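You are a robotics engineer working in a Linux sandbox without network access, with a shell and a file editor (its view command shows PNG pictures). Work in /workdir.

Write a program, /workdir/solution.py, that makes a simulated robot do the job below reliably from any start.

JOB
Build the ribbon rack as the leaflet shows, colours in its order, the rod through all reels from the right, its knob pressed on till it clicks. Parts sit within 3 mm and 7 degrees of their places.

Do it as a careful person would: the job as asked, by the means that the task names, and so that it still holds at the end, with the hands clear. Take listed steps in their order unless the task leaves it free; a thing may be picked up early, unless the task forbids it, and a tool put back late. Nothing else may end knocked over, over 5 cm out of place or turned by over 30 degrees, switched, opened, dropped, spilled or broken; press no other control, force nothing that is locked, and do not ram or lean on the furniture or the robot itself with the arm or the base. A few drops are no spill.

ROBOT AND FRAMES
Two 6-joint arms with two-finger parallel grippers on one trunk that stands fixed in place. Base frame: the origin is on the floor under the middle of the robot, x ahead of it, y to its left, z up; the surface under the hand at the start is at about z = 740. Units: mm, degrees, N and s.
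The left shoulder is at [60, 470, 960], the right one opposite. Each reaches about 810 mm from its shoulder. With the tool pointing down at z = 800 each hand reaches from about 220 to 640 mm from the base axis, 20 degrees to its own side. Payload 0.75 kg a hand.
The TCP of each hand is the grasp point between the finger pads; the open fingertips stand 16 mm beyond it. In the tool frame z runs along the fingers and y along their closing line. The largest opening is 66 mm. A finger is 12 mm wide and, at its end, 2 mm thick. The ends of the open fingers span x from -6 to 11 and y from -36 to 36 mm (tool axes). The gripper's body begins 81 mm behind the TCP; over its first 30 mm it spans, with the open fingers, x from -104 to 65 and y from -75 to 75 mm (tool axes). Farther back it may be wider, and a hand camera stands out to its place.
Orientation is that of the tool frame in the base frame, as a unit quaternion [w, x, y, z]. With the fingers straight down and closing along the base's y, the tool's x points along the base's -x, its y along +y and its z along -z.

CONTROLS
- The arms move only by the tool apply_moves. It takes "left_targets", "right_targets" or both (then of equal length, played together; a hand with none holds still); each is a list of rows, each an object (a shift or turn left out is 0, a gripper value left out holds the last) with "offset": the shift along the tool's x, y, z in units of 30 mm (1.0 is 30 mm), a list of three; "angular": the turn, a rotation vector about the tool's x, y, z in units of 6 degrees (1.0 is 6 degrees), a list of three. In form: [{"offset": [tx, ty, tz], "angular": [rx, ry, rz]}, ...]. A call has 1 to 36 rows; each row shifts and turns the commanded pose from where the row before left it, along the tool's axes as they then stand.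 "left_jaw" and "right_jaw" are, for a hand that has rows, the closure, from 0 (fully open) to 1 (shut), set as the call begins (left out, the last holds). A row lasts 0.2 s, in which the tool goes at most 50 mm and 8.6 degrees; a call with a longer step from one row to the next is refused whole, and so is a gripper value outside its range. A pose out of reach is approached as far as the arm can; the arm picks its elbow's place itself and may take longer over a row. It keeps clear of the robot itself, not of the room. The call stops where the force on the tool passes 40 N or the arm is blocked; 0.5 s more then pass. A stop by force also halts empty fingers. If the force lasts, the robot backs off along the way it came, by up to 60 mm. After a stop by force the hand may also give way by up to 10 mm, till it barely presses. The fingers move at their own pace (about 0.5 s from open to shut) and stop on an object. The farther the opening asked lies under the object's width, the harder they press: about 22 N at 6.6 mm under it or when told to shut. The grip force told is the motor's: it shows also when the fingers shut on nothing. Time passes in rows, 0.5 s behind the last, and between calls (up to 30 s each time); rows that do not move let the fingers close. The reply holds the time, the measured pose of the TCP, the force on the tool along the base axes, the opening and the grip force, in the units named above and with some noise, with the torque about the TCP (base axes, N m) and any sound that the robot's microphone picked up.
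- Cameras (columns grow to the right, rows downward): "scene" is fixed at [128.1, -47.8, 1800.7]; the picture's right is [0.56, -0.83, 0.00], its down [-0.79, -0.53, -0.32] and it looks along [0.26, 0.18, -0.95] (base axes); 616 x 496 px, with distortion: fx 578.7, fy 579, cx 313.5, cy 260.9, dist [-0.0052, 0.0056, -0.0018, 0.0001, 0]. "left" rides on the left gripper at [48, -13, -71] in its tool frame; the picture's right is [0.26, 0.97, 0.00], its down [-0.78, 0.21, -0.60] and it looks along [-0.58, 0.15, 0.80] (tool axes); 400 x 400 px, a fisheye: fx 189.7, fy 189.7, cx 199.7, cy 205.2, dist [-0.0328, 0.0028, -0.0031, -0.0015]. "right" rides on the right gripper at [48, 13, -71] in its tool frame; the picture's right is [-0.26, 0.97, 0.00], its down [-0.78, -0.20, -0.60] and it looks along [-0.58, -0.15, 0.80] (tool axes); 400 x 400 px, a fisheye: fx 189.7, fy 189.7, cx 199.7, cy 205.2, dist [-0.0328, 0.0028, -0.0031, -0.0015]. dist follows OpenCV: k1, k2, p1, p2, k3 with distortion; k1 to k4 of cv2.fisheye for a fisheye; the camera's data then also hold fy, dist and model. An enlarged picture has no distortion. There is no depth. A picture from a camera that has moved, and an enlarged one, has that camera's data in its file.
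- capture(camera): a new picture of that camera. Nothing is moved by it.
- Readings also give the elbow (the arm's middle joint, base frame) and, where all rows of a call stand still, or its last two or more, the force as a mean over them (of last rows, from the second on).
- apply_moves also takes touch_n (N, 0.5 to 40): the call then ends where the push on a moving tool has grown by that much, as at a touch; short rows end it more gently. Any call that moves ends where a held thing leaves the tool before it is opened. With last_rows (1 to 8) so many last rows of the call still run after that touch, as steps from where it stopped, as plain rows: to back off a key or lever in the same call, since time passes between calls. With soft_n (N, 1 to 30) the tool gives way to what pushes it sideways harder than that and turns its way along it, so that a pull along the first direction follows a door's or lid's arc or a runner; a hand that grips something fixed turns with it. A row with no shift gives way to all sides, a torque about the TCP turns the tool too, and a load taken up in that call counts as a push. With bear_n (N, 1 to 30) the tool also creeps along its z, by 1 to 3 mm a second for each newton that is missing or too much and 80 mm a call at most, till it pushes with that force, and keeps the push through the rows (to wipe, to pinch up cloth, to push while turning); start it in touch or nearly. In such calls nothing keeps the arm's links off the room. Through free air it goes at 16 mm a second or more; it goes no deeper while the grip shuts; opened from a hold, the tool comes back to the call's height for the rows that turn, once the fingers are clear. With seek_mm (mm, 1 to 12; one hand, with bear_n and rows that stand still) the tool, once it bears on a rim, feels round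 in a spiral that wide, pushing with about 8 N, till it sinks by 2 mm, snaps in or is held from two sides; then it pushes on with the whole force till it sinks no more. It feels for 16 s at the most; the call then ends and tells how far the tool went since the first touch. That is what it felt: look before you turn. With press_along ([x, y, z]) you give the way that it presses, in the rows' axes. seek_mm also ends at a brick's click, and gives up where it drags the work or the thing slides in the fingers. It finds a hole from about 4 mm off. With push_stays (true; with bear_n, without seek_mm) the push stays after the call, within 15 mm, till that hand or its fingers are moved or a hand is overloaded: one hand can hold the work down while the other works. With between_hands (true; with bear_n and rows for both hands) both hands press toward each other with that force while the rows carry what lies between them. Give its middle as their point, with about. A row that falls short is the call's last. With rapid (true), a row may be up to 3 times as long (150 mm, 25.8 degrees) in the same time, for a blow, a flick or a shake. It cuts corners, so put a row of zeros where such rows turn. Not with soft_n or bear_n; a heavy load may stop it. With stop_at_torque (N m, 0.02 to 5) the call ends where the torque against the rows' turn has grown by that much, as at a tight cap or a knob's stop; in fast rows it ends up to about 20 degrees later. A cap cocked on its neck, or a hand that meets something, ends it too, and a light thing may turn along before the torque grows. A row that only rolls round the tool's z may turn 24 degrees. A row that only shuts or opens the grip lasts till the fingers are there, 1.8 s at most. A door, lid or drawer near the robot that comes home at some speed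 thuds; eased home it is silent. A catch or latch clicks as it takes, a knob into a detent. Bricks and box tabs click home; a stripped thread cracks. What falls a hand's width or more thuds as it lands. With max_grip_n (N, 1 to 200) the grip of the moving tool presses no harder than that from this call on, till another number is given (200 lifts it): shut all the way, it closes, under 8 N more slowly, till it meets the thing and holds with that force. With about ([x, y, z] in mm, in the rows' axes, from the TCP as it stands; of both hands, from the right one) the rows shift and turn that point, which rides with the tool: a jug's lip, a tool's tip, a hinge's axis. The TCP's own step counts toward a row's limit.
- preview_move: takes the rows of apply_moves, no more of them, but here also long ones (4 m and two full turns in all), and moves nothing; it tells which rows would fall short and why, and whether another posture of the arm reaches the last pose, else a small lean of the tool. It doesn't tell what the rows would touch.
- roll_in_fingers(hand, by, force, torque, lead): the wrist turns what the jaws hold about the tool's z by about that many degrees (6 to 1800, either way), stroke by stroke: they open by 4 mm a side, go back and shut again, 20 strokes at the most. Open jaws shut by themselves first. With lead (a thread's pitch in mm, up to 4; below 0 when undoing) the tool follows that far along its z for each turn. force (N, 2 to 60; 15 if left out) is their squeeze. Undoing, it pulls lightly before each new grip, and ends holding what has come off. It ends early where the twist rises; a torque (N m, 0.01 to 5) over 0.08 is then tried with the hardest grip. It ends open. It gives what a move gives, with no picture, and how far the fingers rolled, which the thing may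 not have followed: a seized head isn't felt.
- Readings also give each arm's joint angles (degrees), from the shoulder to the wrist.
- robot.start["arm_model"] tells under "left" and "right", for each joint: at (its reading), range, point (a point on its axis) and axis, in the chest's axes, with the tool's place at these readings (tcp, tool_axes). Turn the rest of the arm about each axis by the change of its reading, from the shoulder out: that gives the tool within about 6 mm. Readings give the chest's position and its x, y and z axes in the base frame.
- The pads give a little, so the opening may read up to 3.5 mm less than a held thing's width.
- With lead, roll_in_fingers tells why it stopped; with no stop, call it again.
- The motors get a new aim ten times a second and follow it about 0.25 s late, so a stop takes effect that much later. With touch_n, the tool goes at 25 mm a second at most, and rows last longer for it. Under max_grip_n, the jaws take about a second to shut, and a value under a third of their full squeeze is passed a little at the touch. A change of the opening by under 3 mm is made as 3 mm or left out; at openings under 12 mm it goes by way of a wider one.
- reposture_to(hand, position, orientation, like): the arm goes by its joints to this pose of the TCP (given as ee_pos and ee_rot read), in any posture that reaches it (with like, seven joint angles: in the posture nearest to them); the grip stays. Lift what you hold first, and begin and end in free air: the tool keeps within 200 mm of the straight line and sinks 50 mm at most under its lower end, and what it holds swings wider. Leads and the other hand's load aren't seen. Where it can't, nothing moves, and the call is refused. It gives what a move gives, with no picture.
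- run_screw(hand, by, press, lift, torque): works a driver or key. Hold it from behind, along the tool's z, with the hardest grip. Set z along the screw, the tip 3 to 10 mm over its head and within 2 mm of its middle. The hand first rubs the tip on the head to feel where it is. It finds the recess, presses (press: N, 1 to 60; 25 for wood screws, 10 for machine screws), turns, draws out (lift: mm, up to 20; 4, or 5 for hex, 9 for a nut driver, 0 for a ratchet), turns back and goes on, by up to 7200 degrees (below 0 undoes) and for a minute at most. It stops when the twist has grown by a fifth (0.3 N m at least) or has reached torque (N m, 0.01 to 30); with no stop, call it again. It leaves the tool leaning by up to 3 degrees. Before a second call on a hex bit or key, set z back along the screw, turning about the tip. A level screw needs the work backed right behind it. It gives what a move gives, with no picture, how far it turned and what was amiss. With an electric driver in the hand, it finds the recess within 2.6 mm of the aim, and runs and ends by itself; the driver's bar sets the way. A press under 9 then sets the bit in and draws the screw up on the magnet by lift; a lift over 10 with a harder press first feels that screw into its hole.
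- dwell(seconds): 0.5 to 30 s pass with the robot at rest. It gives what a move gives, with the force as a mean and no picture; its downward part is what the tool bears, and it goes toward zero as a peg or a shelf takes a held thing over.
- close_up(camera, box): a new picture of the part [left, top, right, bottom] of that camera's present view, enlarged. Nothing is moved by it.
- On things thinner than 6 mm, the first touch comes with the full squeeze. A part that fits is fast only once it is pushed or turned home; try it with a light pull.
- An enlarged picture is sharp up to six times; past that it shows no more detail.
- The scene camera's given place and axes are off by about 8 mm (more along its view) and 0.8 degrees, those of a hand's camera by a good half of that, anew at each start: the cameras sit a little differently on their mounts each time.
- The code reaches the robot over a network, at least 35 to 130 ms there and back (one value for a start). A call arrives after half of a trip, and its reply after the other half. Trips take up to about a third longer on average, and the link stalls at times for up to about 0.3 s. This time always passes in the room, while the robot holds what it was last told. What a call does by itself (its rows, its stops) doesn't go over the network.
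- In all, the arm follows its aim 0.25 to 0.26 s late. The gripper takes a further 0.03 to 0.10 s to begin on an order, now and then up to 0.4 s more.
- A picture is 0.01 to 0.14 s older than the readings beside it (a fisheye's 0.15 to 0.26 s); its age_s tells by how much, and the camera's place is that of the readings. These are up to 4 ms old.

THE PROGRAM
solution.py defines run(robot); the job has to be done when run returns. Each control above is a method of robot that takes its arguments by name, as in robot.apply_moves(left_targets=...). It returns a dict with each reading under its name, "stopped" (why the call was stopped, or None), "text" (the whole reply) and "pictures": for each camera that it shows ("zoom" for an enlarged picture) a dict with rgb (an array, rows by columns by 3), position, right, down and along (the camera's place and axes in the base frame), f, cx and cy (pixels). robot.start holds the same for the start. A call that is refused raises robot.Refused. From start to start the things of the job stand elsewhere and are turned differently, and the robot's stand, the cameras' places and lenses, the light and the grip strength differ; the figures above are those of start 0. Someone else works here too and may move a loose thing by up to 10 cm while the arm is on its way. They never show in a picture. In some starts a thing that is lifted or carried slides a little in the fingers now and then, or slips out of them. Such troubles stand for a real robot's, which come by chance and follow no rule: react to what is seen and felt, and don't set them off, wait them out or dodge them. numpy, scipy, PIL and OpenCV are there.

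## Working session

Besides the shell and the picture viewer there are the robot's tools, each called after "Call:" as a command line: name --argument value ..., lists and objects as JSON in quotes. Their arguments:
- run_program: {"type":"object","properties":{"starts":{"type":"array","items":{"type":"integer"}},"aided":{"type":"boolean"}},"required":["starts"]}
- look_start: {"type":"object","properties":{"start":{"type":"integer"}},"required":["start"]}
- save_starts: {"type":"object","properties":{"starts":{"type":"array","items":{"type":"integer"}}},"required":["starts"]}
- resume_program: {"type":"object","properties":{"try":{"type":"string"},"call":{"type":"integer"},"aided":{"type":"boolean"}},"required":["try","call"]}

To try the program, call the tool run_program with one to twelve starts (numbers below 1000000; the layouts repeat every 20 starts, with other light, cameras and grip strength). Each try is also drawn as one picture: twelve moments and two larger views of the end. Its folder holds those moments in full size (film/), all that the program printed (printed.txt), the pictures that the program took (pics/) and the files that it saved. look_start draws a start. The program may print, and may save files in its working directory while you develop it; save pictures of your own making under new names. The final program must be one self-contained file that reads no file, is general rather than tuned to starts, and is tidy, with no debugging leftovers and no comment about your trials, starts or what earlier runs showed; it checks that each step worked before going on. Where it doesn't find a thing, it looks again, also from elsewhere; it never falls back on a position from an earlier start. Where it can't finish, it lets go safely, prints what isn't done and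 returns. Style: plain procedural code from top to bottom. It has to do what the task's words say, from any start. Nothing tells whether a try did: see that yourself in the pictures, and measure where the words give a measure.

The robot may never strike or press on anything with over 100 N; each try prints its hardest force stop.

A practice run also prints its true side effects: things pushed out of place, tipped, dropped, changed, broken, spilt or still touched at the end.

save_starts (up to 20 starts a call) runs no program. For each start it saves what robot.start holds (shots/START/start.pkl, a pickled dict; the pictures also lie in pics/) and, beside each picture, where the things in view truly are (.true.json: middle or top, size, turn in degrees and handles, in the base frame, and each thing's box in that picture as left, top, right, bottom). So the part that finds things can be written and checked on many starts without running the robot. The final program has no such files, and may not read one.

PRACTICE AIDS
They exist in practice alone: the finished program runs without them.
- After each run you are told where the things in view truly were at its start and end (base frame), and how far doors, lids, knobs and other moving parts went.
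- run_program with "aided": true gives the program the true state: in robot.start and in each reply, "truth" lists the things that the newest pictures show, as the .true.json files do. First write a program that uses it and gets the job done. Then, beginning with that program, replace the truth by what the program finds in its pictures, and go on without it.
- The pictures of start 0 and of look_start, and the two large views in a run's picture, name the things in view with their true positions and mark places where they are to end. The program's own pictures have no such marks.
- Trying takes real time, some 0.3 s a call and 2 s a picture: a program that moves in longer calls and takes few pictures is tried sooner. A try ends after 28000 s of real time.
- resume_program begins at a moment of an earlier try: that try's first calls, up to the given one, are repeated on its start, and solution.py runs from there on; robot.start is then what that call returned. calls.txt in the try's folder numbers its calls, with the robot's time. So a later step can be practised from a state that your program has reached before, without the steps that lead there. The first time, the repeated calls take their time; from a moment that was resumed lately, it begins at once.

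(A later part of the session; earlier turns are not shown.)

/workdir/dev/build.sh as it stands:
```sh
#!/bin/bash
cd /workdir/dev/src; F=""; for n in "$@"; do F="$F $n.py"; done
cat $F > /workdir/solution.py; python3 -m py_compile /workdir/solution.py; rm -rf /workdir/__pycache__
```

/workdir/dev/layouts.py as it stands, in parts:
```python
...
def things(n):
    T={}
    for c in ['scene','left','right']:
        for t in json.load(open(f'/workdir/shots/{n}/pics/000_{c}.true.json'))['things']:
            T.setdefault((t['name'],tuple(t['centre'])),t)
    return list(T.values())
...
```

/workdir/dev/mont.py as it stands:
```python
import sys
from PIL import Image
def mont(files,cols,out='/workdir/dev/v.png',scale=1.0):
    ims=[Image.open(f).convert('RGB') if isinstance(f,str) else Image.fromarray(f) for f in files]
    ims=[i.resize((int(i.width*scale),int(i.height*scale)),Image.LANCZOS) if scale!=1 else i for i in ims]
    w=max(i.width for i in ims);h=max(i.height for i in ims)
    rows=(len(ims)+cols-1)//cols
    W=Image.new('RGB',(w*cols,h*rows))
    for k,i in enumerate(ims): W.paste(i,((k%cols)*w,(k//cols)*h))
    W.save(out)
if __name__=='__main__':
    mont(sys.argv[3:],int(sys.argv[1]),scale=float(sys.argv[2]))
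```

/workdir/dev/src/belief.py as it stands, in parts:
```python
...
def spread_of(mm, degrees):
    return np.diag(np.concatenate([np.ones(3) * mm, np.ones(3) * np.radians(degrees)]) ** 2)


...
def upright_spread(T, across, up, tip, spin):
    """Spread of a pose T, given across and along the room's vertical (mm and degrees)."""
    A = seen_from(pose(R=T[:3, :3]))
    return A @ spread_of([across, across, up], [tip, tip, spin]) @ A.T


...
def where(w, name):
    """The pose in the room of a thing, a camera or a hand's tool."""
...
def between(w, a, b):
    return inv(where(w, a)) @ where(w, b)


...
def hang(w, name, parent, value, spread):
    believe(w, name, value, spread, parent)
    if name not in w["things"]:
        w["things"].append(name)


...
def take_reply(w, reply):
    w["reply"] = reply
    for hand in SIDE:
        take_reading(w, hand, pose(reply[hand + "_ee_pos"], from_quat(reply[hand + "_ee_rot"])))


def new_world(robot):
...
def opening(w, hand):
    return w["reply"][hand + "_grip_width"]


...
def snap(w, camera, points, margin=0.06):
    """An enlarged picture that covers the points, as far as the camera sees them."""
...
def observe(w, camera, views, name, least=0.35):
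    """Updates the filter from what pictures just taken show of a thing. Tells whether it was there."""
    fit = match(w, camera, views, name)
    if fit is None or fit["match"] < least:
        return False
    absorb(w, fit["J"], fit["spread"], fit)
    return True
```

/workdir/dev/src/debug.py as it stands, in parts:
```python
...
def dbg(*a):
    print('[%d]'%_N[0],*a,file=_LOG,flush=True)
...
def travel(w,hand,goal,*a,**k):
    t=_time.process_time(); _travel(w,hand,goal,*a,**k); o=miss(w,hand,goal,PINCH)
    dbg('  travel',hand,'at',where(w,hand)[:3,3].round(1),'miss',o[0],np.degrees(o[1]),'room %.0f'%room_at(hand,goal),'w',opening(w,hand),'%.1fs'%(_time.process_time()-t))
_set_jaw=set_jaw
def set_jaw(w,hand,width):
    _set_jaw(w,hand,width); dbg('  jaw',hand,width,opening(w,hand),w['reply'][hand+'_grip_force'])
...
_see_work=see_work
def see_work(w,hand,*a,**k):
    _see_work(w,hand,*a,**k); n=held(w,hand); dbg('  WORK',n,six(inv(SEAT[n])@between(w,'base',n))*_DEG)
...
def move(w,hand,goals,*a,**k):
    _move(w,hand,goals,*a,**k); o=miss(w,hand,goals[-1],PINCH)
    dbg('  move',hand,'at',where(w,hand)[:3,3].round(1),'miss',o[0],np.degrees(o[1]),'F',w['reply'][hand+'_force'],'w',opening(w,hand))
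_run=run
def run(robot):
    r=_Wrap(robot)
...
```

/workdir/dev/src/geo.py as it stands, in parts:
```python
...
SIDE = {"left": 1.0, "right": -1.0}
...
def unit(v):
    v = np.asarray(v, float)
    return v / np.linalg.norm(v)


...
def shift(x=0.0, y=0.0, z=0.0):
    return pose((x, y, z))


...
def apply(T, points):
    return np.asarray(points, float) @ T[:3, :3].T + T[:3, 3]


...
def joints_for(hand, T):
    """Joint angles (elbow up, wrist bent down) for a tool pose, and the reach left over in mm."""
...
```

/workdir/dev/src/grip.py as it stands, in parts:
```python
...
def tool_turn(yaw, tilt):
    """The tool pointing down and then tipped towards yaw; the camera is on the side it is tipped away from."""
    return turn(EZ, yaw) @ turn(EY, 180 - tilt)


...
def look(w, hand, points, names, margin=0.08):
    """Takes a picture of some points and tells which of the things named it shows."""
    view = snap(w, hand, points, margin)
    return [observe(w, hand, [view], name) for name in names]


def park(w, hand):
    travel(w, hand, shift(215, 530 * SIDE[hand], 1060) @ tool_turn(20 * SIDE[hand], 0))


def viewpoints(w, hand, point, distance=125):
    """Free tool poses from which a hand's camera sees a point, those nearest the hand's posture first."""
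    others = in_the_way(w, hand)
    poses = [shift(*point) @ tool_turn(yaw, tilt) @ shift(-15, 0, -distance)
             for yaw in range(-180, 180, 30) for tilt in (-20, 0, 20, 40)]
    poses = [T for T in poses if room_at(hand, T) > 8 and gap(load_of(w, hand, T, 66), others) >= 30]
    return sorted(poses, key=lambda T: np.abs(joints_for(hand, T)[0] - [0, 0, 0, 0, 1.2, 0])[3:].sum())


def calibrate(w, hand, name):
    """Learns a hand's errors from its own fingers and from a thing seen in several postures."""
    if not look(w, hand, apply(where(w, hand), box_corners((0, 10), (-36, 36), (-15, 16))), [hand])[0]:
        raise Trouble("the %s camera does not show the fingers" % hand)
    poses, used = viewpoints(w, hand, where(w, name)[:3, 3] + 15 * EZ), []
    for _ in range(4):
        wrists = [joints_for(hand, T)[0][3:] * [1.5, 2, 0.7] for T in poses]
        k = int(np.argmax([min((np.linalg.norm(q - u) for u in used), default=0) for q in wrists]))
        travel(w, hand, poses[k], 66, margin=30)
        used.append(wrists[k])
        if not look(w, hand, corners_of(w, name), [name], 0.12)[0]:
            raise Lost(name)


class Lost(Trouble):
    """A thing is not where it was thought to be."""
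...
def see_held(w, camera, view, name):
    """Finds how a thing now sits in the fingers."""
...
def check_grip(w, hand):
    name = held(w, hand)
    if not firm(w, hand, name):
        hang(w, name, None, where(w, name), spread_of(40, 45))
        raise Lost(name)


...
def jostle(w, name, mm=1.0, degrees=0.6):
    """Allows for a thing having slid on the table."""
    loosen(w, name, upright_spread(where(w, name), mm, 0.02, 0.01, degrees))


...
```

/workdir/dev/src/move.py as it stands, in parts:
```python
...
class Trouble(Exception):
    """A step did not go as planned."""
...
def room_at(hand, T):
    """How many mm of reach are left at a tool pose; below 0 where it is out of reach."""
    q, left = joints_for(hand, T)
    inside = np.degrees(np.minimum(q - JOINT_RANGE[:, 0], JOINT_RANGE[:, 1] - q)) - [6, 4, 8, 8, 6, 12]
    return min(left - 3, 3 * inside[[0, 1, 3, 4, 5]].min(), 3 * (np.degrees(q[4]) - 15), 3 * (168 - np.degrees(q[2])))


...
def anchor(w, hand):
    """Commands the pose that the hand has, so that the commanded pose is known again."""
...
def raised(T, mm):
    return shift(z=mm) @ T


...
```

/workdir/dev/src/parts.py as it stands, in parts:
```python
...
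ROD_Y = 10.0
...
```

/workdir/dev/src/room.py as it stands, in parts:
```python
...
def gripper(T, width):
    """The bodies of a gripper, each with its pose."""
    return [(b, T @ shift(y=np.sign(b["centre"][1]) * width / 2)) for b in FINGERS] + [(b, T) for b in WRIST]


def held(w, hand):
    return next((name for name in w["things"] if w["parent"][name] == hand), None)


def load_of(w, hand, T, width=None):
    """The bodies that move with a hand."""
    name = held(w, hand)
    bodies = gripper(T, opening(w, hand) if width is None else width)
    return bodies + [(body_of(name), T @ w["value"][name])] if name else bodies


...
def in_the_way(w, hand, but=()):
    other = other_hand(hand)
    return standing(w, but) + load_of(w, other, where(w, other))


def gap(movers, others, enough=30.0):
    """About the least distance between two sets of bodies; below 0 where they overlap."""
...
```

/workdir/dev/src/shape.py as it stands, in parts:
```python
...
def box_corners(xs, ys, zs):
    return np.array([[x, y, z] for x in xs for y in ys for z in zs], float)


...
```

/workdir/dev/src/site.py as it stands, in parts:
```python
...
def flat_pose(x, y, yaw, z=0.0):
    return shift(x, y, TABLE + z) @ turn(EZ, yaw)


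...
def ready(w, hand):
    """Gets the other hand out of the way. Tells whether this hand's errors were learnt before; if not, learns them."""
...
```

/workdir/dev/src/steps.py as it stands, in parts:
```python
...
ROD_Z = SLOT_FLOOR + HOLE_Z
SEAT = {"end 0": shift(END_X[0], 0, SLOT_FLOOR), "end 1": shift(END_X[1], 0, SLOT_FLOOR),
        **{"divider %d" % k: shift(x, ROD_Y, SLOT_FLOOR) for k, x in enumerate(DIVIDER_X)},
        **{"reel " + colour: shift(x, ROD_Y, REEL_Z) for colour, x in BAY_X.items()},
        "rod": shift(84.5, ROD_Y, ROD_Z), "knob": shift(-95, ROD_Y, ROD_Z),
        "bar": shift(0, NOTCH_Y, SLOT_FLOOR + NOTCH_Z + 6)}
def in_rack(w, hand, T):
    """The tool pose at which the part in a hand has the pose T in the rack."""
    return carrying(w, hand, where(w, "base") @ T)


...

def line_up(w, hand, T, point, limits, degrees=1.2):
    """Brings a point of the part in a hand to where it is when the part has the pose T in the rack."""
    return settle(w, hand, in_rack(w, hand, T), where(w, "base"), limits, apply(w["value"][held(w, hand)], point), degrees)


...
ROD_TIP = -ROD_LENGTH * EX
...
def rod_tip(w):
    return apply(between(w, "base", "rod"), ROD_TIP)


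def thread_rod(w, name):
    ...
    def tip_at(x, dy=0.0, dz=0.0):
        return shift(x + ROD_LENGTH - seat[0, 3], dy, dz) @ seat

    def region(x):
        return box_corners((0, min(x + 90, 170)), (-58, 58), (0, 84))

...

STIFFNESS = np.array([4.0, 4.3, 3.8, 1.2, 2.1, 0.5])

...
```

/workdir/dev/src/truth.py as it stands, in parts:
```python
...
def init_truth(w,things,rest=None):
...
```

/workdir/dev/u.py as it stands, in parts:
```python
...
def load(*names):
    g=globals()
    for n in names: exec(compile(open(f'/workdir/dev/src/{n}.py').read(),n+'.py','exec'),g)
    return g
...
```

```bash
cd /workdir/runs; for r in 012_start15 012_start8; do sed -n '/STEP rod/,$p' $r/log.txt | grep -v "match right end" | cut -c1-165 | sed 's/ sd .*//' ; echo; done
```

```text
[284] STEP rod
[285]   travel left at [ 216.1  528.7 1060.7] miss [-1.1   1.3  -0.71] [-0.11 -0.21  0.06] room 76 w 66.0 0.0s
[286]   match right right n 98 m 0.80 odd 4.0 chg [ 4.48  4.52 -4.76 -0.02  0.03 -0.45]
[287]   travel right at [ 361.3 -251.5  868.1] miss [-0.21  0.88 -0.77] [ 0.2   0.13 -0.06] room 121 w 66.0 0.0s
[288]   match right rest n 287 m 0.68 odd 3.6 chg [ 3.76  3.33 -2.91  0.51  1.06  7.65]
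[289]   travel right at [ 277.5 -338.5  860.2] miss [-0.15 -0.24  0.2 ] [-0.26  0.43  0.01] room 24 w 66.0 0.0s
[290]   match right rest n 300 m 0.62 odd 2.0 chg [ 1.98 -1.77  0.36 -0.1  -0.54 -0.03]
[291]   travel right at [ 243.3 -280.2  861.6] miss [-0.3   1.17 -1.19] [ 0.2   0.13 -0.01] room 49 w 66.0 0.0s
[292]   match right rest n 281 m 0.67 odd 1.6 chg [-2.26 -0.05  0.97 -0.01 -0.01 -0.09]
[293]   travel right at [ 282.  -329.9  868. ] miss [ 1.49  1.58 -0.64] [ 0.27 -0.27 -0.32] room 48 w 66.0 0.0s
[294]   match right rest n 286 m 0.72 odd 2.0 chg [ 0.92 -1.4   0.6  -0.01 -0.15  0.03]
[296]   travel right at [ 371.9 -340.8  818.5] miss [ 0.22  0.16 -2.15] [ 0.05  0.08 -0.09] room 108 w 42.0 0.0s
[297]   match right rod n 196 m 0.58 odd 3.5 chg [-1.51 -2.94 -1.57 -0.16  0.09 -0.01]
[298]   move right at [ 368.4 -341.9  770.8] miss [1.66 1.01 0.46] [ 0.06 -0.09  0.14] F [-0.5, -0.8, 1.5] w 42.0
[299]   match right rod n 184 m 0.60 odd 4.4 chg [-1.14  0.17  0.14 -0.03 -0.37  0.21]
[302]   settle right True 3 from [-1.56 -2.56 -0.1 ] [-0.22  0.22 -0.38] to [ 0.39 -0.15 -0.92] [-0.22  0.31  0.08]
[303]   jaw right 0 22.6 32.9
[304]   move right at [ 368.9 -340.3  800.2] miss [1.55 0.58 1.35] [ 0.22 -0.29 -0.18] F [-0.3, -0.4, -3.0] w 22.6
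[305]   travel right at [ 409.7 -269.3  816.7] miss [2.   0.34 1.79] [ 0.04 -0.1   0.05] room 58 w 22.6 0.0s
[306]   match right base n 56 m 0.66 odd 4.6 chg [-3.17 -4.15  0.77  0.05  0.27  0.08]
[306]   match right rod n 153 m 0.57 odd 4.7 chg [ 0.27  0.98 -0.52  0.01  1.64 -0.02]
[306]   WORK rod [216.78   3.48  13.23  -0.15   1.14  -0.25]
[307]   move right at [ 410.3 -254.9  802.5] miss [0.92 1.23 1.53] [ 0.1  -0.14  0.27] F [-1.7, -1.7, 0.6] w 22.6
[308]   match right base n 71 m 0.69 odd 2.0 chg [-0.85 -0.3   0.06  0.07  0.23 -0.09]
[308]   match right rod n 154 m 0.57 odd 0.9 chg [-0.24  0.19 -0.48  0.01 -0.63 -0.13]
[308]   WORK rod [200.57   0.43  -0.83  -0.16  -1.03  -0.25]
[309]   move right at [ 409.8 -245.2  803. ] miss [2.29 0.71 1.1 ] [ 0.21  0.04 -0.14] F [-2.3, -1.3, 0.2] w 22.6
[310]   match right base n 75 m 0.68 odd 1.0 chg [-0.57  0.17  0.05  0.01  0.17 -0.05]
[310]   match right rod n 157 m 0.58 odd 0.2 chg [-0.16  0.1  -0.05  0.01  0.18  0.08]
[310]   WORK rod [190.28  -2.    -0.47   0.16  -0.24   0.17]
[311]   settle right True 1 from [-0.79  2.53  1.25] [-0.16  0.24 -0.17] to [0.6  0.34 0.55] [-0.21  0.23 -0.09]
[312]   move right at [ 416.5 -219.4  803.4] miss [1.2  1.98 1.22] [0.18 0.01 0.  ] F [-3.2, -1.7, 0.6] w 22.6
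[313]   match right base n 68 m 0.69 odd 1.4 chg [-2.08  0.22 -0.49 -0.    0.09 -0.13]
[313]   match right rod n 147 m 0.56 odd 0.3 chg [-0.12  0.1  -0.27  0.01 -0.   -0.06]
[313]   WORK rod [164.74  -0.04  -0.6    0.14  -0.32   0.08]
[314]   move right at [ 422.2 -187.8  803.3] miss [1.42 1.51 1.55] [ 0.16 -0.28  0.11] F [-3.3, -1.8, 0.8] w 22.6
[315]   match right base n 58 m 0.69 odd 0.9 chg [-1.44 -0.09 -0.15 -0.    0.15  0.14]
[315]   match right rod n 120 m 0.62 odd 3.8 chg [-1.21  0.3  -1.    0.03 -0.35 -0.1 ]
[315]   WORK rod [131.28  -0.5   -2.01  -0.1   -0.74  -0.27]
[316]   move right at [ 429.4 -160.1  802.8] miss [-0.05  2.78  2.95] [ 0.24 -0.28  0.03] F [-2.4, -1.6, -1.0] w 22.6
[317]   match right base n 38 m 0.46 odd 1.1 chg [ 0.04 -1.14  0.82 -0.01  0.2   0.22]
[317]   match right rod n 97 m 0.61 odd 6.3 chg [-2.08  0.14 -0.92  0.02  1.18  0.07]
[317]   WORK rod [100.81   0.21  -3.23  -0.06   0.7   -0.32]
[318]   move right at [ 436.3 -131.1  805.4] miss [-0.59  2.54  1.57] [ 0.04 -0.16  0.23] F [-2.7, -2.9, 0.1] w 22.6
[319]   match right base None
[319] TROUBLE Lost('base')

[246] STEP rod
[247]   travel left at [ 215.4  529.3 1058. ] miss [-0.31  0.66  2.01] [-0.   -0.5   0.17] room 76 w 66.0 0.0s
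[248]   match right right n 128 m 0.75 odd 4.6 chg [ 1.56 -6.87  2.22  0.17 -0.18  0.17]
[249]   travel right at [ 411.8 -351.5  868.6] miss [-0.   -0.26 -1.28] [ 0.09 -0.03 -0.29] room 122 w 66.0 0.0s
[250]   match right rest n 255 m 0.72 odd 2.8 chg [-2.06 -7.53  3.03 -1.27  0.44 -3.94]
[251]   travel right at [ 304.5 -415.4  860.4] miss [-1.59  0.73 -0.  ] [0.02 0.08 0.08] room 12 w 66.0 0.0s
[252]   match right rest n 302 m 0.62 odd 9.8 chg [-1.68  0.03 -1.83 -1.57  1.23  0.42]
[253]   travel right at [ 293.4 -380.1  859.4] miss [ 0.41 -0.14  1.01] [ 0.02 -0.3  -0.06] room 15 w 66.0 0.0s
[254]   match right rest n 268 m 0.64 odd 3.2 chg [-0.76 -0.33  0.44 -0.42 -0.14  0.12]
[255]   travel right at [ 312.6 -408.9  866.9] miss [0.63 0.24 0.35] [0.04 0.48 0.12] room 38 w 66.0 0.0s
[256]   match right rest n 255 m 0.74 odd 1.6 chg [ 1.37  0.05  0.29  0.26 -0.35 -0.  ]
[258]   travel right at [ 371.5 -466.5  815.5] miss [-2.36  0.4   0.81] [-0.13 -0.1  -0.01] room 82 w 42.0 0.0s
[259]   match right rod n 195 m 0.58 odd 5.8 chg [-1.09  4.1  -1.83  0.06 -0.02  1.03]
[260]   move right at [ 372.9 -466.6  771.5] miss [-0.95  0.44 -0.2 ] [ 0.06 -0.07  0.24] F [0.8, -0.4, 1.0] w 42.0
[261]   match right rod n 187 m 0.62 odd 1.6 chg [-0.64  0.06  0.37  0.   -0.18  0.08]
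[261]   settle right True 0 from [-1.21  0.3   0.37] [-0.07  0.1  -0.26] to [-1.21  0.3   0.37] [-0.07  0.1  -0.26]
[262]   jaw right 0 22.6 33.2
[263]   move right at [ 372.3 -466.8  799.8] miss [0.79 0.45 1.09] [ 0.06 -0.1   0.08] F [0.5, 0.0, -3.7] w 22.6
[264]   travel right at [ 361.7 -274.1  814.3] miss [ 0.52 -0.2   3.58] [ 0.18 -0.17 -0.37] room 33 w 22.6 0.0s
[265]   match right base n 87 m 0.42 odd 5.6 chg [ 0.42  7.71 -0.26  0.08  0.07 -0.44]
[265]   match right rod n 134 m 0.59 odd 7.7 chg [-0.38  1.11 -0.1   0.01 -2.81 -0.85]
[265]   WORK rod [211.47  -4.24  11.02   0.02  -3.23  -0.04]
[266]   move right at [ 366.2 -261.9  800.5] miss [1.15 0.14 1.9 ] [ 0.04 -0.3   0.09] F [-2.1, -1.6, 1.3] w 22.6
[267]   match right base n 53 m 0.64 odd 0.7 chg [-0.44  0.16  0.14  0.08  0.11  0.14]
[267]   match right rod n 140 m 0.63 odd 0.3 chg [-0.22  0.1   0.    0.   -0.31 -0.14]
[267]   WORK rod [199.93  -1.81  -1.7   -0.25  -0.7   -0.34]
[268]   move right at [ 369.6 -252.8  800.3] miss [1.08 0.06 1.96] [ 0.04 -0.35  0.3 ] F [-3.3, -1.4, 1.1] w 22.6
[269]   match right base n 53 m 0.62 odd 0.5 chg [-0.32  0.11  0.04  0.02  0.07  0.12]
[269]   match right rod n 146 m 0.66 odd 2.9 chg [-1.07  0.33 -0.54 -0.01 -0.27 -0.11]
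[269]   WORK rod [189.26  -1.27  -2.08  -0.37  -0.61  -0.54]
[276]   settle right True 7 from [ 0.22 -0.46  4.03] [0.37 0.61 0.54] to [-0.13  0.86  0.89] [-0.05  0.27 -0.13]
[277]   move right at [ 378.5 -236.5  798.9] miss [0.79 9.48 4.23] [ 0.92  0.1  -0.33] F [-5.5, -7.9, -0.1] w 22.6
[278]   match right base n 51 m 0.64 odd 1.8 chg [-3.59  0.92  0.37  0.03  0.16  0.45]
[278]   match right rod n 142 m 0.67 odd 0.8 chg [-0.1   0.08  0.07 -0.02  1.23  0.17]
[278]   WORK rod [172.35   1.06  -3.86   0.09   0.22   0.34]
[279]   move right at [ 372.4 -243.4  801.6] miss [ 2.   -0.81  1.13] [ 0.  -0.1 -0.1] F [2.8, 1.5, -3.0] w 22.6
[280]   move right at [ 378.7 -235.5  799.9] miss [1.67 9.31 4.86] [ 0.7  -0.16 -1.04] F [-5.8, -7.2, 0.3] w 22.6
[281]   match right base n 55 m 0.62 odd 1.3 chg [-1.16  0.21 -0.7  -0.07  0.01  0.44]
[281]   match right rod n 134 m 0.67 odd 1.1 chg [ 0.1  -0.04  0.16 -0.02  1.67  0.19]
[281]   WORK rod [171.53   0.08  -2.66  -0.12   0.89   1.09]
[282]   move right at [ 374.9 -242.8  801.1] miss [ 0.39 -0.51  1.68] [ 0.22 -0.07 -0.22] F [2.2, 1.6, -1.5] w 22.6
[283]   move right at [ 380.6 -234.8  798. ] miss [2.23 8.15 5.83] [ 0.78  0.   -1.04] F [-5.4, -6.8, -0.4] w 22.6
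[284]   match right base n 57 m 0.59 odd 1.9 chg [-3.44  1.41 -0.45 -0.09  0.02  0.23]
[284]   match right rod n 132 m 0.69 odd 0.8 chg [ 0.1  -0.05  0.18 -0.02  1.55  0.05]
[284]   WORK rod [172.19   0.86  -4.47   0.05   0.77   1.02]
[285]   move right at [ 376.5 -241.5  801.7] miss [ 0.45 -0.46  1.18] [-0.05 -0.13 -0.28] F [2.5, 0.8, -2.4] w 22.6
[286]   move right at [ 381.  -232.5  799.2] miss [-0.19  9.03  4.75] [ 0.68 -0.05 -0.09] F [-5.2, -7.8, 1.0] w 22.6
[287]   match right base n 52 m 0.63 odd 1.1 chg [-2.19  0.54 -0.33 -0.1   0.05  0.33]
[287]   match right rod n 127 m 0.70 odd 1.5 chg [-0.14 -0.    0.3  -0.03  2.2   0.05]
[287]   WORK rod [171.74  -0.75  -3.12   0.1    1.37  -0.05]
[288]   move right at [ 378.6 -239.7  802.2] miss [ 0.33 -0.75  0.76] [-0.21  0.02 -0.04] F [2.3, 2.0, -2.5] w 22.6
[289]   move right at [ 383.1 -231.   796.7] miss [1.49 8.18 4.3 ] [ 0.68 -0.14 -0.57] F [-6.0, -7.8, -0.8] w 22.5
[290]   match right base n 53 m 0.63 odd 1.1 chg [-2.58  0.76 -0.28 -0.07  0.05  0.33]
[290]   match right rod n 131 m 0.69 odd 1.5 chg [-0.09 -0.    0.3  -0.01  2.2  -0.03]
[290]   WORK rod [171.76  -0.86  -6.     0.04   1.4    0.31]
[291]   move right at [ 380.6 -238.9  801.3] miss [ 0.53 -0.15  1.71] [0.04 0.06 0.09] F [1.7, 1.5, -2.8] w 22.5
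[291] TROUBLE Trouble('the rod does not get through')
```

```bash
cd /workdir/runs; python3 ../dev/mont.py 3 1.0 012_start8/ov_0269* 012_start8/ov_0278* 012_start8/ov_0290* 012_start15/ov_0310* 012_start15/ov_0315* 012_start15/ov_0317*
```

```text
(no output)
```

View /workdir/dev/v.png

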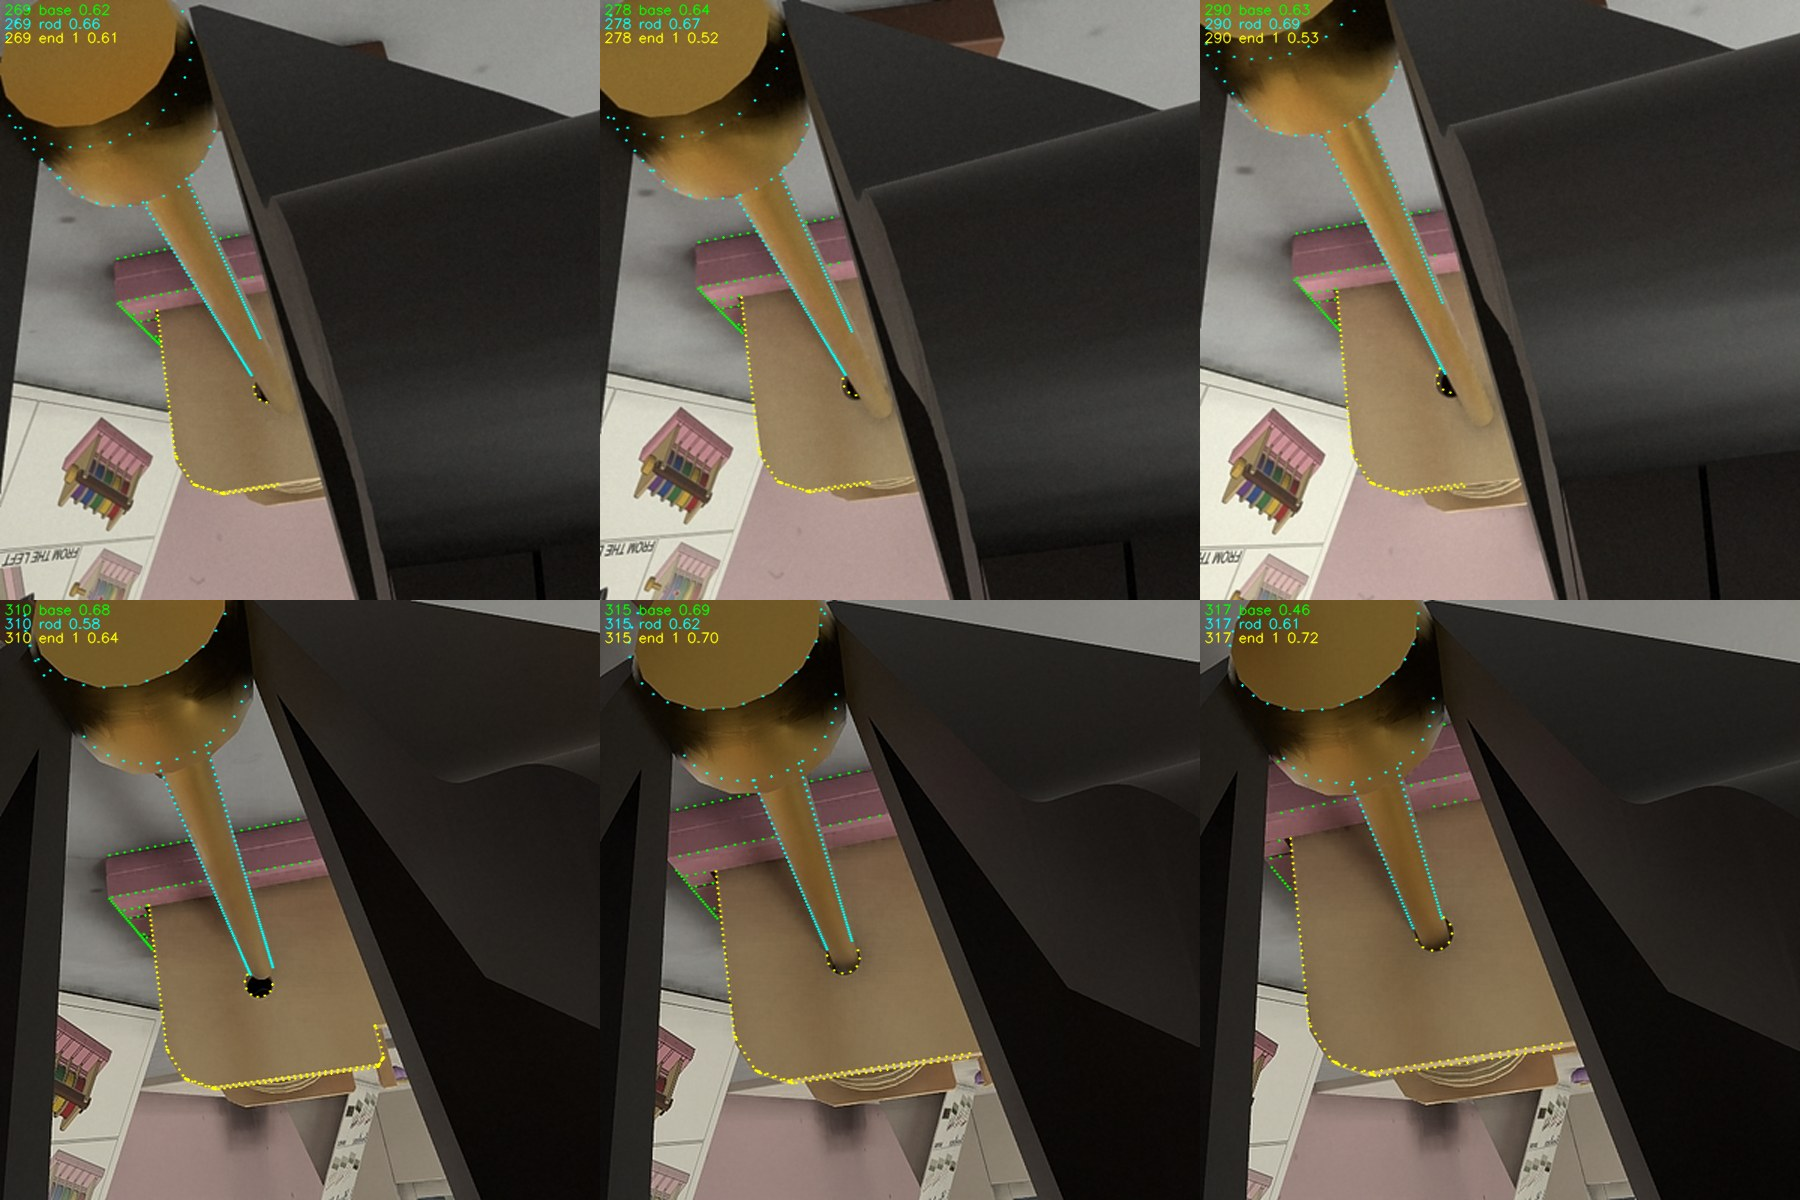

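```bash
cd /workdir/runs; sed -n '1,4p;244,248p' 012_start8/calls.txt | cut -c1-160; grep -E "STEP|BASE" 012_start8/log.txt 012_start15/log.txt | cut -c1-100; cd ../dev/src; python3 - <<'EOF'
s=open('grip.py').read()
a=s.index('def viewpoints'); b=s.index('def calibrate')
s=s[:a]+'''def viewpoints(w, hand, point, distance=125, also=()):
    """Free tool poses from which a hand's camera sees a point, the plainest postures first."""
    others = in_the_way(w, hand) + list(also)
    poses = [shift(*point) @ tool_turn(yaw, tilt) @ shift(-15, 0, -distance)
             for yaw in range(-180, 180, 20) for tilt in (-20, 0, 20, 40)]
    poses = [T for T in poses if room_at(hand, T) > 8 and gap(load_of(w, hand, T, 66), others) >= 30]
    return sorted(poses, key=lambda T: np.abs(joints_for(hand, T)[0] - [0, 0, 0, 0, 1.2, 0])[3:].sum())


def watch(w, hand, point, direction, also=()):
    """Takes a hand's camera to where it sees a point most nearly along a direction."""
    poses = [T for distance in (135, 170) for T in viewpoints(w, hand, point, distance, also)]
    if not poses:
        raise Trouble("the %s hand has no place to look from" % hand)
    travel(w, hand, max(poses, key=lambda T: unit(point - apply(T, w["mount"][hand][:3, 3])) @ unit(direction)), 66)


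'''+s[b:]
open('grip.py','w').write(s)
s=open('steps.py').read()
a=s.index('def see_work'); b=s.index('def line_up')
s=s[:a]+'''def see_work(w, hand, corners, names=(), camera=None):
    """Looks at a part of the rack, and at how the part in the hand stands to it."""
    check_grip(w, hand)
    name, camera = held(w, hand), camera or hand
    view = snap(w, camera, apply(where(w, "base"), corners))
    if not observe(w, camera, [view], "base"):
        raise Lost("base")
    if not see_held(w, camera, view, name):
        raise Trouble("the camera does not show the %s in the fingers" % name)
    for other in names:
        observe(w, camera, [view], other)


'''+s[b:]
a=s.index('    def region(x):'); b=s.index('STIFFNESS')
s=s[:a]+'''    def see_tip():
        see_work(w, hand, box_corners((0, rod_tip(w)[0] + 150), (-58, 58), (0, 84)), ["end 1"], "left")
        if rod_tip(w)[0] > 60:
            look(w, hand, apply(where(w, "base"), box_corners((84, 150), (-30, 58), (0, 84))), ["base", "end 1", name])

    travel(w, hand, in_rack(w, hand, tip_at(115, 0, 10)))
    base = where(w, "base")
    watch(w, "left", apply(base, (80, ROD_Y, ROD_Z)), base[:3, :3] @ [0.1, 1, -0.7], gripper(in_rack(w, hand, seat), 42))
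    see_tip()
    for _ in range(5):
        move(w, hand, [in_rack(w, hand, tip_at(92))], 30)
        see_tip()
        line_up(w, hand, tip_at(91), ROD_TIP, (3, 1, 1), 0.8)
        move(w, hand, [in_rack(w, hand, tip_at(72, 0, 1))], 20)
        jostle(w, "base")
        see_tip()
        if rod_tip(w)[0] < 78:
            break
    else:
        raise Trouble("the rod does not find the first hole")
    drift = np.zeros(2)
    for x in (56, 31, 0, -31, -62, -102):
        for aside in ((0, 0.5), (0, 2.5), (2, 1), (-2, 1), (0, -2)):
            move(w, hand, [in_rack(w, hand, tip_at(x, *(aside - drift)))], 20)
            if rod_tip(w)[0] < x + 5:
                drift += 0.7 * ((between(w, "base", name) - seat)[1:3, 3] - aside)
                break
            move(w, hand, [in_rack(w, hand, tip_at(rod_tip(w)[0] + 10))], 20)
            jostle(w, "base", 3, 1)
            see_tip()
        else:
            raise Trouble("the rod does not get through")
    jostle(w, "base")
    see_tip()
    if between(w, "base", name)[0, 3] > seat[0, 3] + 2.5:
        raise Trouble("the rod is not home")


'''+s[b:]
open('steps.py','w').write(s)
s=open('debug.py').read()
s=s.replace("t=_time.process_time(); _travel","t=_time.time(); _travel").replace("opening(w,hand),'%.1fs'%(_time.process_time()-t))","opening(w,hand),'%.1fs'%(_time.time()-t))")
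s=s.replace("_run=run\n",'''def save_world(w):
    pickle.dump({k:v for k,v in w.items() if k not in ('robot','reply')},open('w_%d.pkl'%_N[0],'wb'))
def load_world(robot):
    """resume: /workdir/dev/resume.txt lists run folders; the one whose saved time fits is taken"""
    import glob
    best=None
    for line in open('/workdir/dev/resume.txt').read().split('\\n'):
        if line.strip():
            run,n=line.split(); w=pickle.load(open('/workdir/runs/%s/w_%s.pkl'%(run,n),'rb'))
            d=sum(np.linalg.norm(w['read'][h][:3,3]-robot.start[h+'_ee_pos']) for h in SIDE)
            if best is None or d<best[0]: best=(d,w,int(n),run)
    d,w,n,run=best; _N[0]=n; w['robot']=robot; take_reply(w,robot.start); dbg('RESUMED',run,n,d)
    return w
_run=run
''')
open('debug.py','w').write(s)
EOF
cat > x7.py <<'EOF'


def run(robot):
    import pickle,sys
    sys.path.insert(0,'/workdir/dev')
    from layouts import things
    n,B = (8,(452,19,-110)) if robot.start['time']<380 else (15,(456,33,-105))
    class R: pass
    r=R(); r.start=pickle.load(open('/workdir/shots/%d/start.pkl'%n,'rb'))
    w = new_world(r); init_truth(w, things(n)); w['robot']=robot; take_reply(w,robot.start)
    T=flat_pose(*B); hang(w,'base',None,T,upright_spread(T,4,.2,.1,2))
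    for name in list(SEAT)[:11]: hang(w,name,'base',SEAT[name],spread_of(.5,.5)); w['done'].append(name)
    for hand in SIDE:
        anchor(w, hand)
    move(w,'left',[raised(where(w,'left'),30)],60,66)
    try:
        ready(w,'left')
        for name, step in (("rod", thread_rod), ("knob", press_knob), ("bar", lay_bar)):
            dbg('STEP', name); set_jaw(w,'left',None); save_world(w)
            step(w, name)
        park(w, 'left'); park(w, 'right')
        print('all done')
    except Trouble as e:
        dbg('TROUBLE', repr(e)); print('TROUBLE', repr(e), _N[0])
EOF
cd ..; ./build.sh geo shape parts fit belief room move grip site truth steps x7 debug; grep -E "^ ?28[2-5]" ../runs/012_start15/calls.txt | cut -c1-150
```

```text
1 0.8 s reposture_to
2 1.5 s reposture_to
3 6.5 s apply_moves
4 6.5 s close_up
244 343.4 s apply_moves
245 345.5 s apply_moves
246 345.6 s close_up
247 352.2 s apply_moves
248 352.3 s close_up
012_start8/log.txt:[23] BASE [451.15  22.37 740.  ] -108.66091728314233
012_start8/log.txt:[23] STEP end 1
012_start8/log.txt:[39] STEP end 0
012_start8/log.txt:[56] STEP divider 0
012_start8/log.txt:[73] STEP divider 1
012_start8/log.txt:[93] STEP divider 2
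012_start8/log.txt:[116] STEP divider 3
012_start8/log.txt:[139] STEP red
012_start8/log.txt:[157] STEP yellow
012_start8/log.txt:[180] STEP green
012_start8/log.txt:[206] STEP blue
012_start8/log.txt:[224] STEP purple
012_start8/log.txt:[246] STEP rod
012_start15/log.txt:[23] BASE [464.19  34.89 739.96] -102.54819996478135
012_start15/log.txt:[23] STEP end 1
012_start15/log.txt:[43] STEP end 0
012_start15/log.txt:[59] STEP divider 0
012_start15/log.txt:[80] STEP divider 1
012_start15/log.txt:[100] STEP divider 2
012_start15/log.txt:[119] STEP divider 3
012_start15/log.txt:[141] STEP red
012_start15/log.txt:[164] STEP yellow
012_start15/log.txt:[210] STEP green
012_start15/log.txt:[235] STEP blue
012_start15/log.txt:[258] STEP purple
012_start15/log.txt:[284] STEP rod
282 414.1 s apply_moves
283 416.3 s apply_moves
284 416.4 s close_up
285 423.0 s apply_moves
```

```bash
cd /workdir/dev; sed -i 's/(15,(456,33,-105))/(15,(460,38,-102))/' src/x7.py; ./build.sh geo shape parts fit belief room move grip site truth steps x7 debug; cd ../runs; sed -n '/STEP end 1/,/STEP rod/p' 012_start15/log.txt | grep -E "STEP|WORK|SEAT|settle left (False|True [3-9])" | cut -c1-150 | sed -n '/STEP red/,$p'
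```

```text
[141] STEP red
[149]   WORK reel red [ 1.23  3.37 86.03  0.54 -0.01 -0.06]
[151]   WORK reel red [ 1.76  2.82 78.82  0.62 -0.16 -0.04]
[157]   settle left True 6 from [-1.45 -3.14 -9.83] [-0.62  0.16  0.04] to [-0.56 -1.46 -0.33] [-0.03  0.09 -0.09]
[159]   WORK reel red [ 0.53  0.39 47.67 -0.31  0.44 -0.04]
[164]   SEAT reel red [-0.16  0.32 -0.2  -0.    1.1   0.3 ]
[164] STEP yellow
[173]   WORK reel yellow [-1.54  3.81 88.38  0.15 -0.06 -0.13]
[175]   WORK reel yellow [-1.48  4.04 78.97  0.46 -0.28  0.11]
[179]   settle left True 4 from [ 1.55 -4.27 -9.97] [-0.46  0.28 -0.11] to [-0.23  0.67  3.71] [ 0.55 -0.18  0.25]
[181]   WORK reel yellow [ 3.07  2.42 61.12  0.67 -0.37 -0.29]
[183]   WORK reel yellow [ 2.18  3.29 83.01  0.67 -0.37 -0.32]
[185]   WORK reel yellow [ 0.57  2.06 76.84  0.49 -0.03 -0.09]
[193]   settle left False 8 from [-0.29 -2.3  -7.84] [-0.49  0.03  0.09] to [-3.71 -4.16 -2.76] [-0.66  0.1   0.2 ]
[195]   WORK reel yellow [ 2.38  2.85 61.14  0.9  -0.57 -0.54]
[197]   WORK reel yellow [ 1.81  5.01 81.39  0.82 -0.64 -0.5 ]
[199]   WORK reel yellow [-0.62  2.55 73.49  0.34 -0.12 -0.01]
[203]   settle left True 4 from [ 0.94 -2.73 -4.49] [-0.34  0.12  0.01] to [ 0.14  0.26 -2.95] [-0.03 -0.27  0.3 ]
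[205]   WORK reel yellow [-0.04  0.63 48.16 -0.29  0.25 -0.28]
[210]   SEAT reel yellow [-1.04  0.06  0.3  -0.   -0.25 -0.21]
[210] STEP green
[217]   settle left True 3 from [-0.91 -1.51 -0.49] [-0.12 -0.35  0.16] to [-0.78  0.78 -1.29] [-0.59 -0.16 -0.14]
[221]   WORK reel green [-1.51  3.74 85.89  4.27  0.33 -0.25]
[223]   WORK reel green [-0.75  2.32 74.55  4.24 -0.11 -0.06]
[228]   settle left True 5 from [ 1.11 -2.44 -5.55] [-0.24  0.11  0.07] to [-0.54  0.58  1.23] [ 0.3  -0.04  0.41]
[230]   WORK reel green [ 0.49 -0.36 48.53  3.62  0.45 -0.43]
[235]   SEAT reel green [-0.49  0.2   0.07 -0.    0.07 -0.16]
[235] STEP blue
[242]   settle left True 3 from [-2.71 -1.06  1.04] [-0.26 -0.47  0.07] to [ 0.11 -0.25 -0.01] [-0.16  0.09 -0.21]
[246]   WORK reel blue [-0.44  1.4  86.42  0.13  0.01 -0.24]
[248]   WORK reel blue [-0.72  1.58 69.88  0.01  0.21 -0.03]
[251]   settle left True 3 from [ 1.05 -1.59 -0.88] [-0.01 -0.21  0.03] to [ 0.13 -0.21  0.99] [ 0.06 -0.3  -0.  ]
[253]   WORK reel blue [ 1.14  0.62 48.88 -0.19  0.23 -0.56]
[258]   SEAT reel blue [ 0.76 -0.22 -1.83  0.    0.16 -0.71]
[258] STEP purple
[267]   WORK reel purple [ 1.59  0.55 86.   12.19  0.11 -0.37]
[269]   WORK reel purple [ 0.51  1.15 73.95 12.14  0.03 -0.27]
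[277]   settle left False 8 from [-0.26 -1.23 -4.95] [-0.14 -0.06  0.26] to [-2.63 -4.4  -4.66] [-0.58  0.6   0.33]
[279]   WORK reel purple [-0.81  2.2  48.61 12.05  0.61 -0.26]
[284]   SEAT reel purple [ 0.31 -0.31 -2.22  0.    0.17  0.02]
[284] STEP rod
```

Call:
resume_program --try "012_start8" --call 246

```text
start 8: the program ran to its end; ended at 376 s after 14 calls; force stops 0; side effects: none; picture: runs/013_start8/film.png
truly, at the start (base frame, mm): ribbon rack base middle [482.0, -3.0, 752.0], turned -77.0 degrees; rack end middle [455.0, 400.0, 784.0], turned -93.0 degrees; rack divider middle [453.0, 360.0, 783.0], turned -93.0 degrees; rack divider middle [451.0, 320.0, 783.0], turned -93.0 degrees; rack divider middle [448.0, 280.0, 783.0], turned -93.0 degrees; rack divider middle [446.0, 240.0, 783.0], turned -93.0 degrees; rack end middle [444.0, 200.0, 784.0], turned -93.0 degrees; red satin reel middle [301.0, 101.0, 778.0], turned 96.0 degrees; yellow satin reel middle [286.0, 262.0, 778.0], turned 95.0 degrees; green satin reel middle [306.0, 47.0, 778.0], turned 96.0 degrees; blue satin reel middle [291.0, 208.0, 778.0], turned 95.0 degrees; purple satin reel middle [296.0, 155.0, 778.0], turned 95.0 degrees; reel rod middle [395.0, -376.0, 760.0], turned -16.0 degrees; guide bar middle [438.0, -203.0, 746.0], turned 153.0 degrees; rod knob middle [224.0, -87.0, 750.0], turned 75.0 degrees; reel cradle middle [296.0, 155.0, 747.0], turned -85.0 degrees
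truly, at the end (base frame, mm): ribbon rack base middle [455.0, 18.0, 752.0], turned -109.0 degrees; rack end middle [481.0, 94.0, 786.0], turned -109.0 degrees; rack divider middle [449.0, -29.0, 785.0], turned -109.0 degrees; rack divider middle [459.0, 0.0, 785.0], turned -109.0 degrees; rack divider middle [470.0, 29.0, 785.0], turned -109.0 degrees; rack divider middle [480.0, 58.0, 785.0], turned -109.0 degrees; rack end middle [429.0, -58.0, 786.0], turned -109.0 degrees; red satin reel middle [485.0, 72.0, 789.0], turned -19.0 degrees; yellow satin reel middle [475.0, 44.0, 789.0], turned -19.0 degrees; green satin reel middle [464.0, 14.0, 789.0], turned -18.0 degrees; blue satin reel middle [454.0, -15.0, 789.0], turned -19.0 degrees; purple satin reel middle [443.0, -45.0, 789.0], turned -16.0 degrees; reel rod middle [395.0, -376.0, 760.0], turned -16.0 degrees; guide bar middle [438.0, -203.0, 746.0], turned 153.0 degrees; rod knob middle [224.0, -87.0, 750.0], turned 75.0 degrees; slotted stand middle [449.0, 300.0, 750.0], turned -93.0 degrees
TROUBLE Trouble('the left hand has no free way') 14
```

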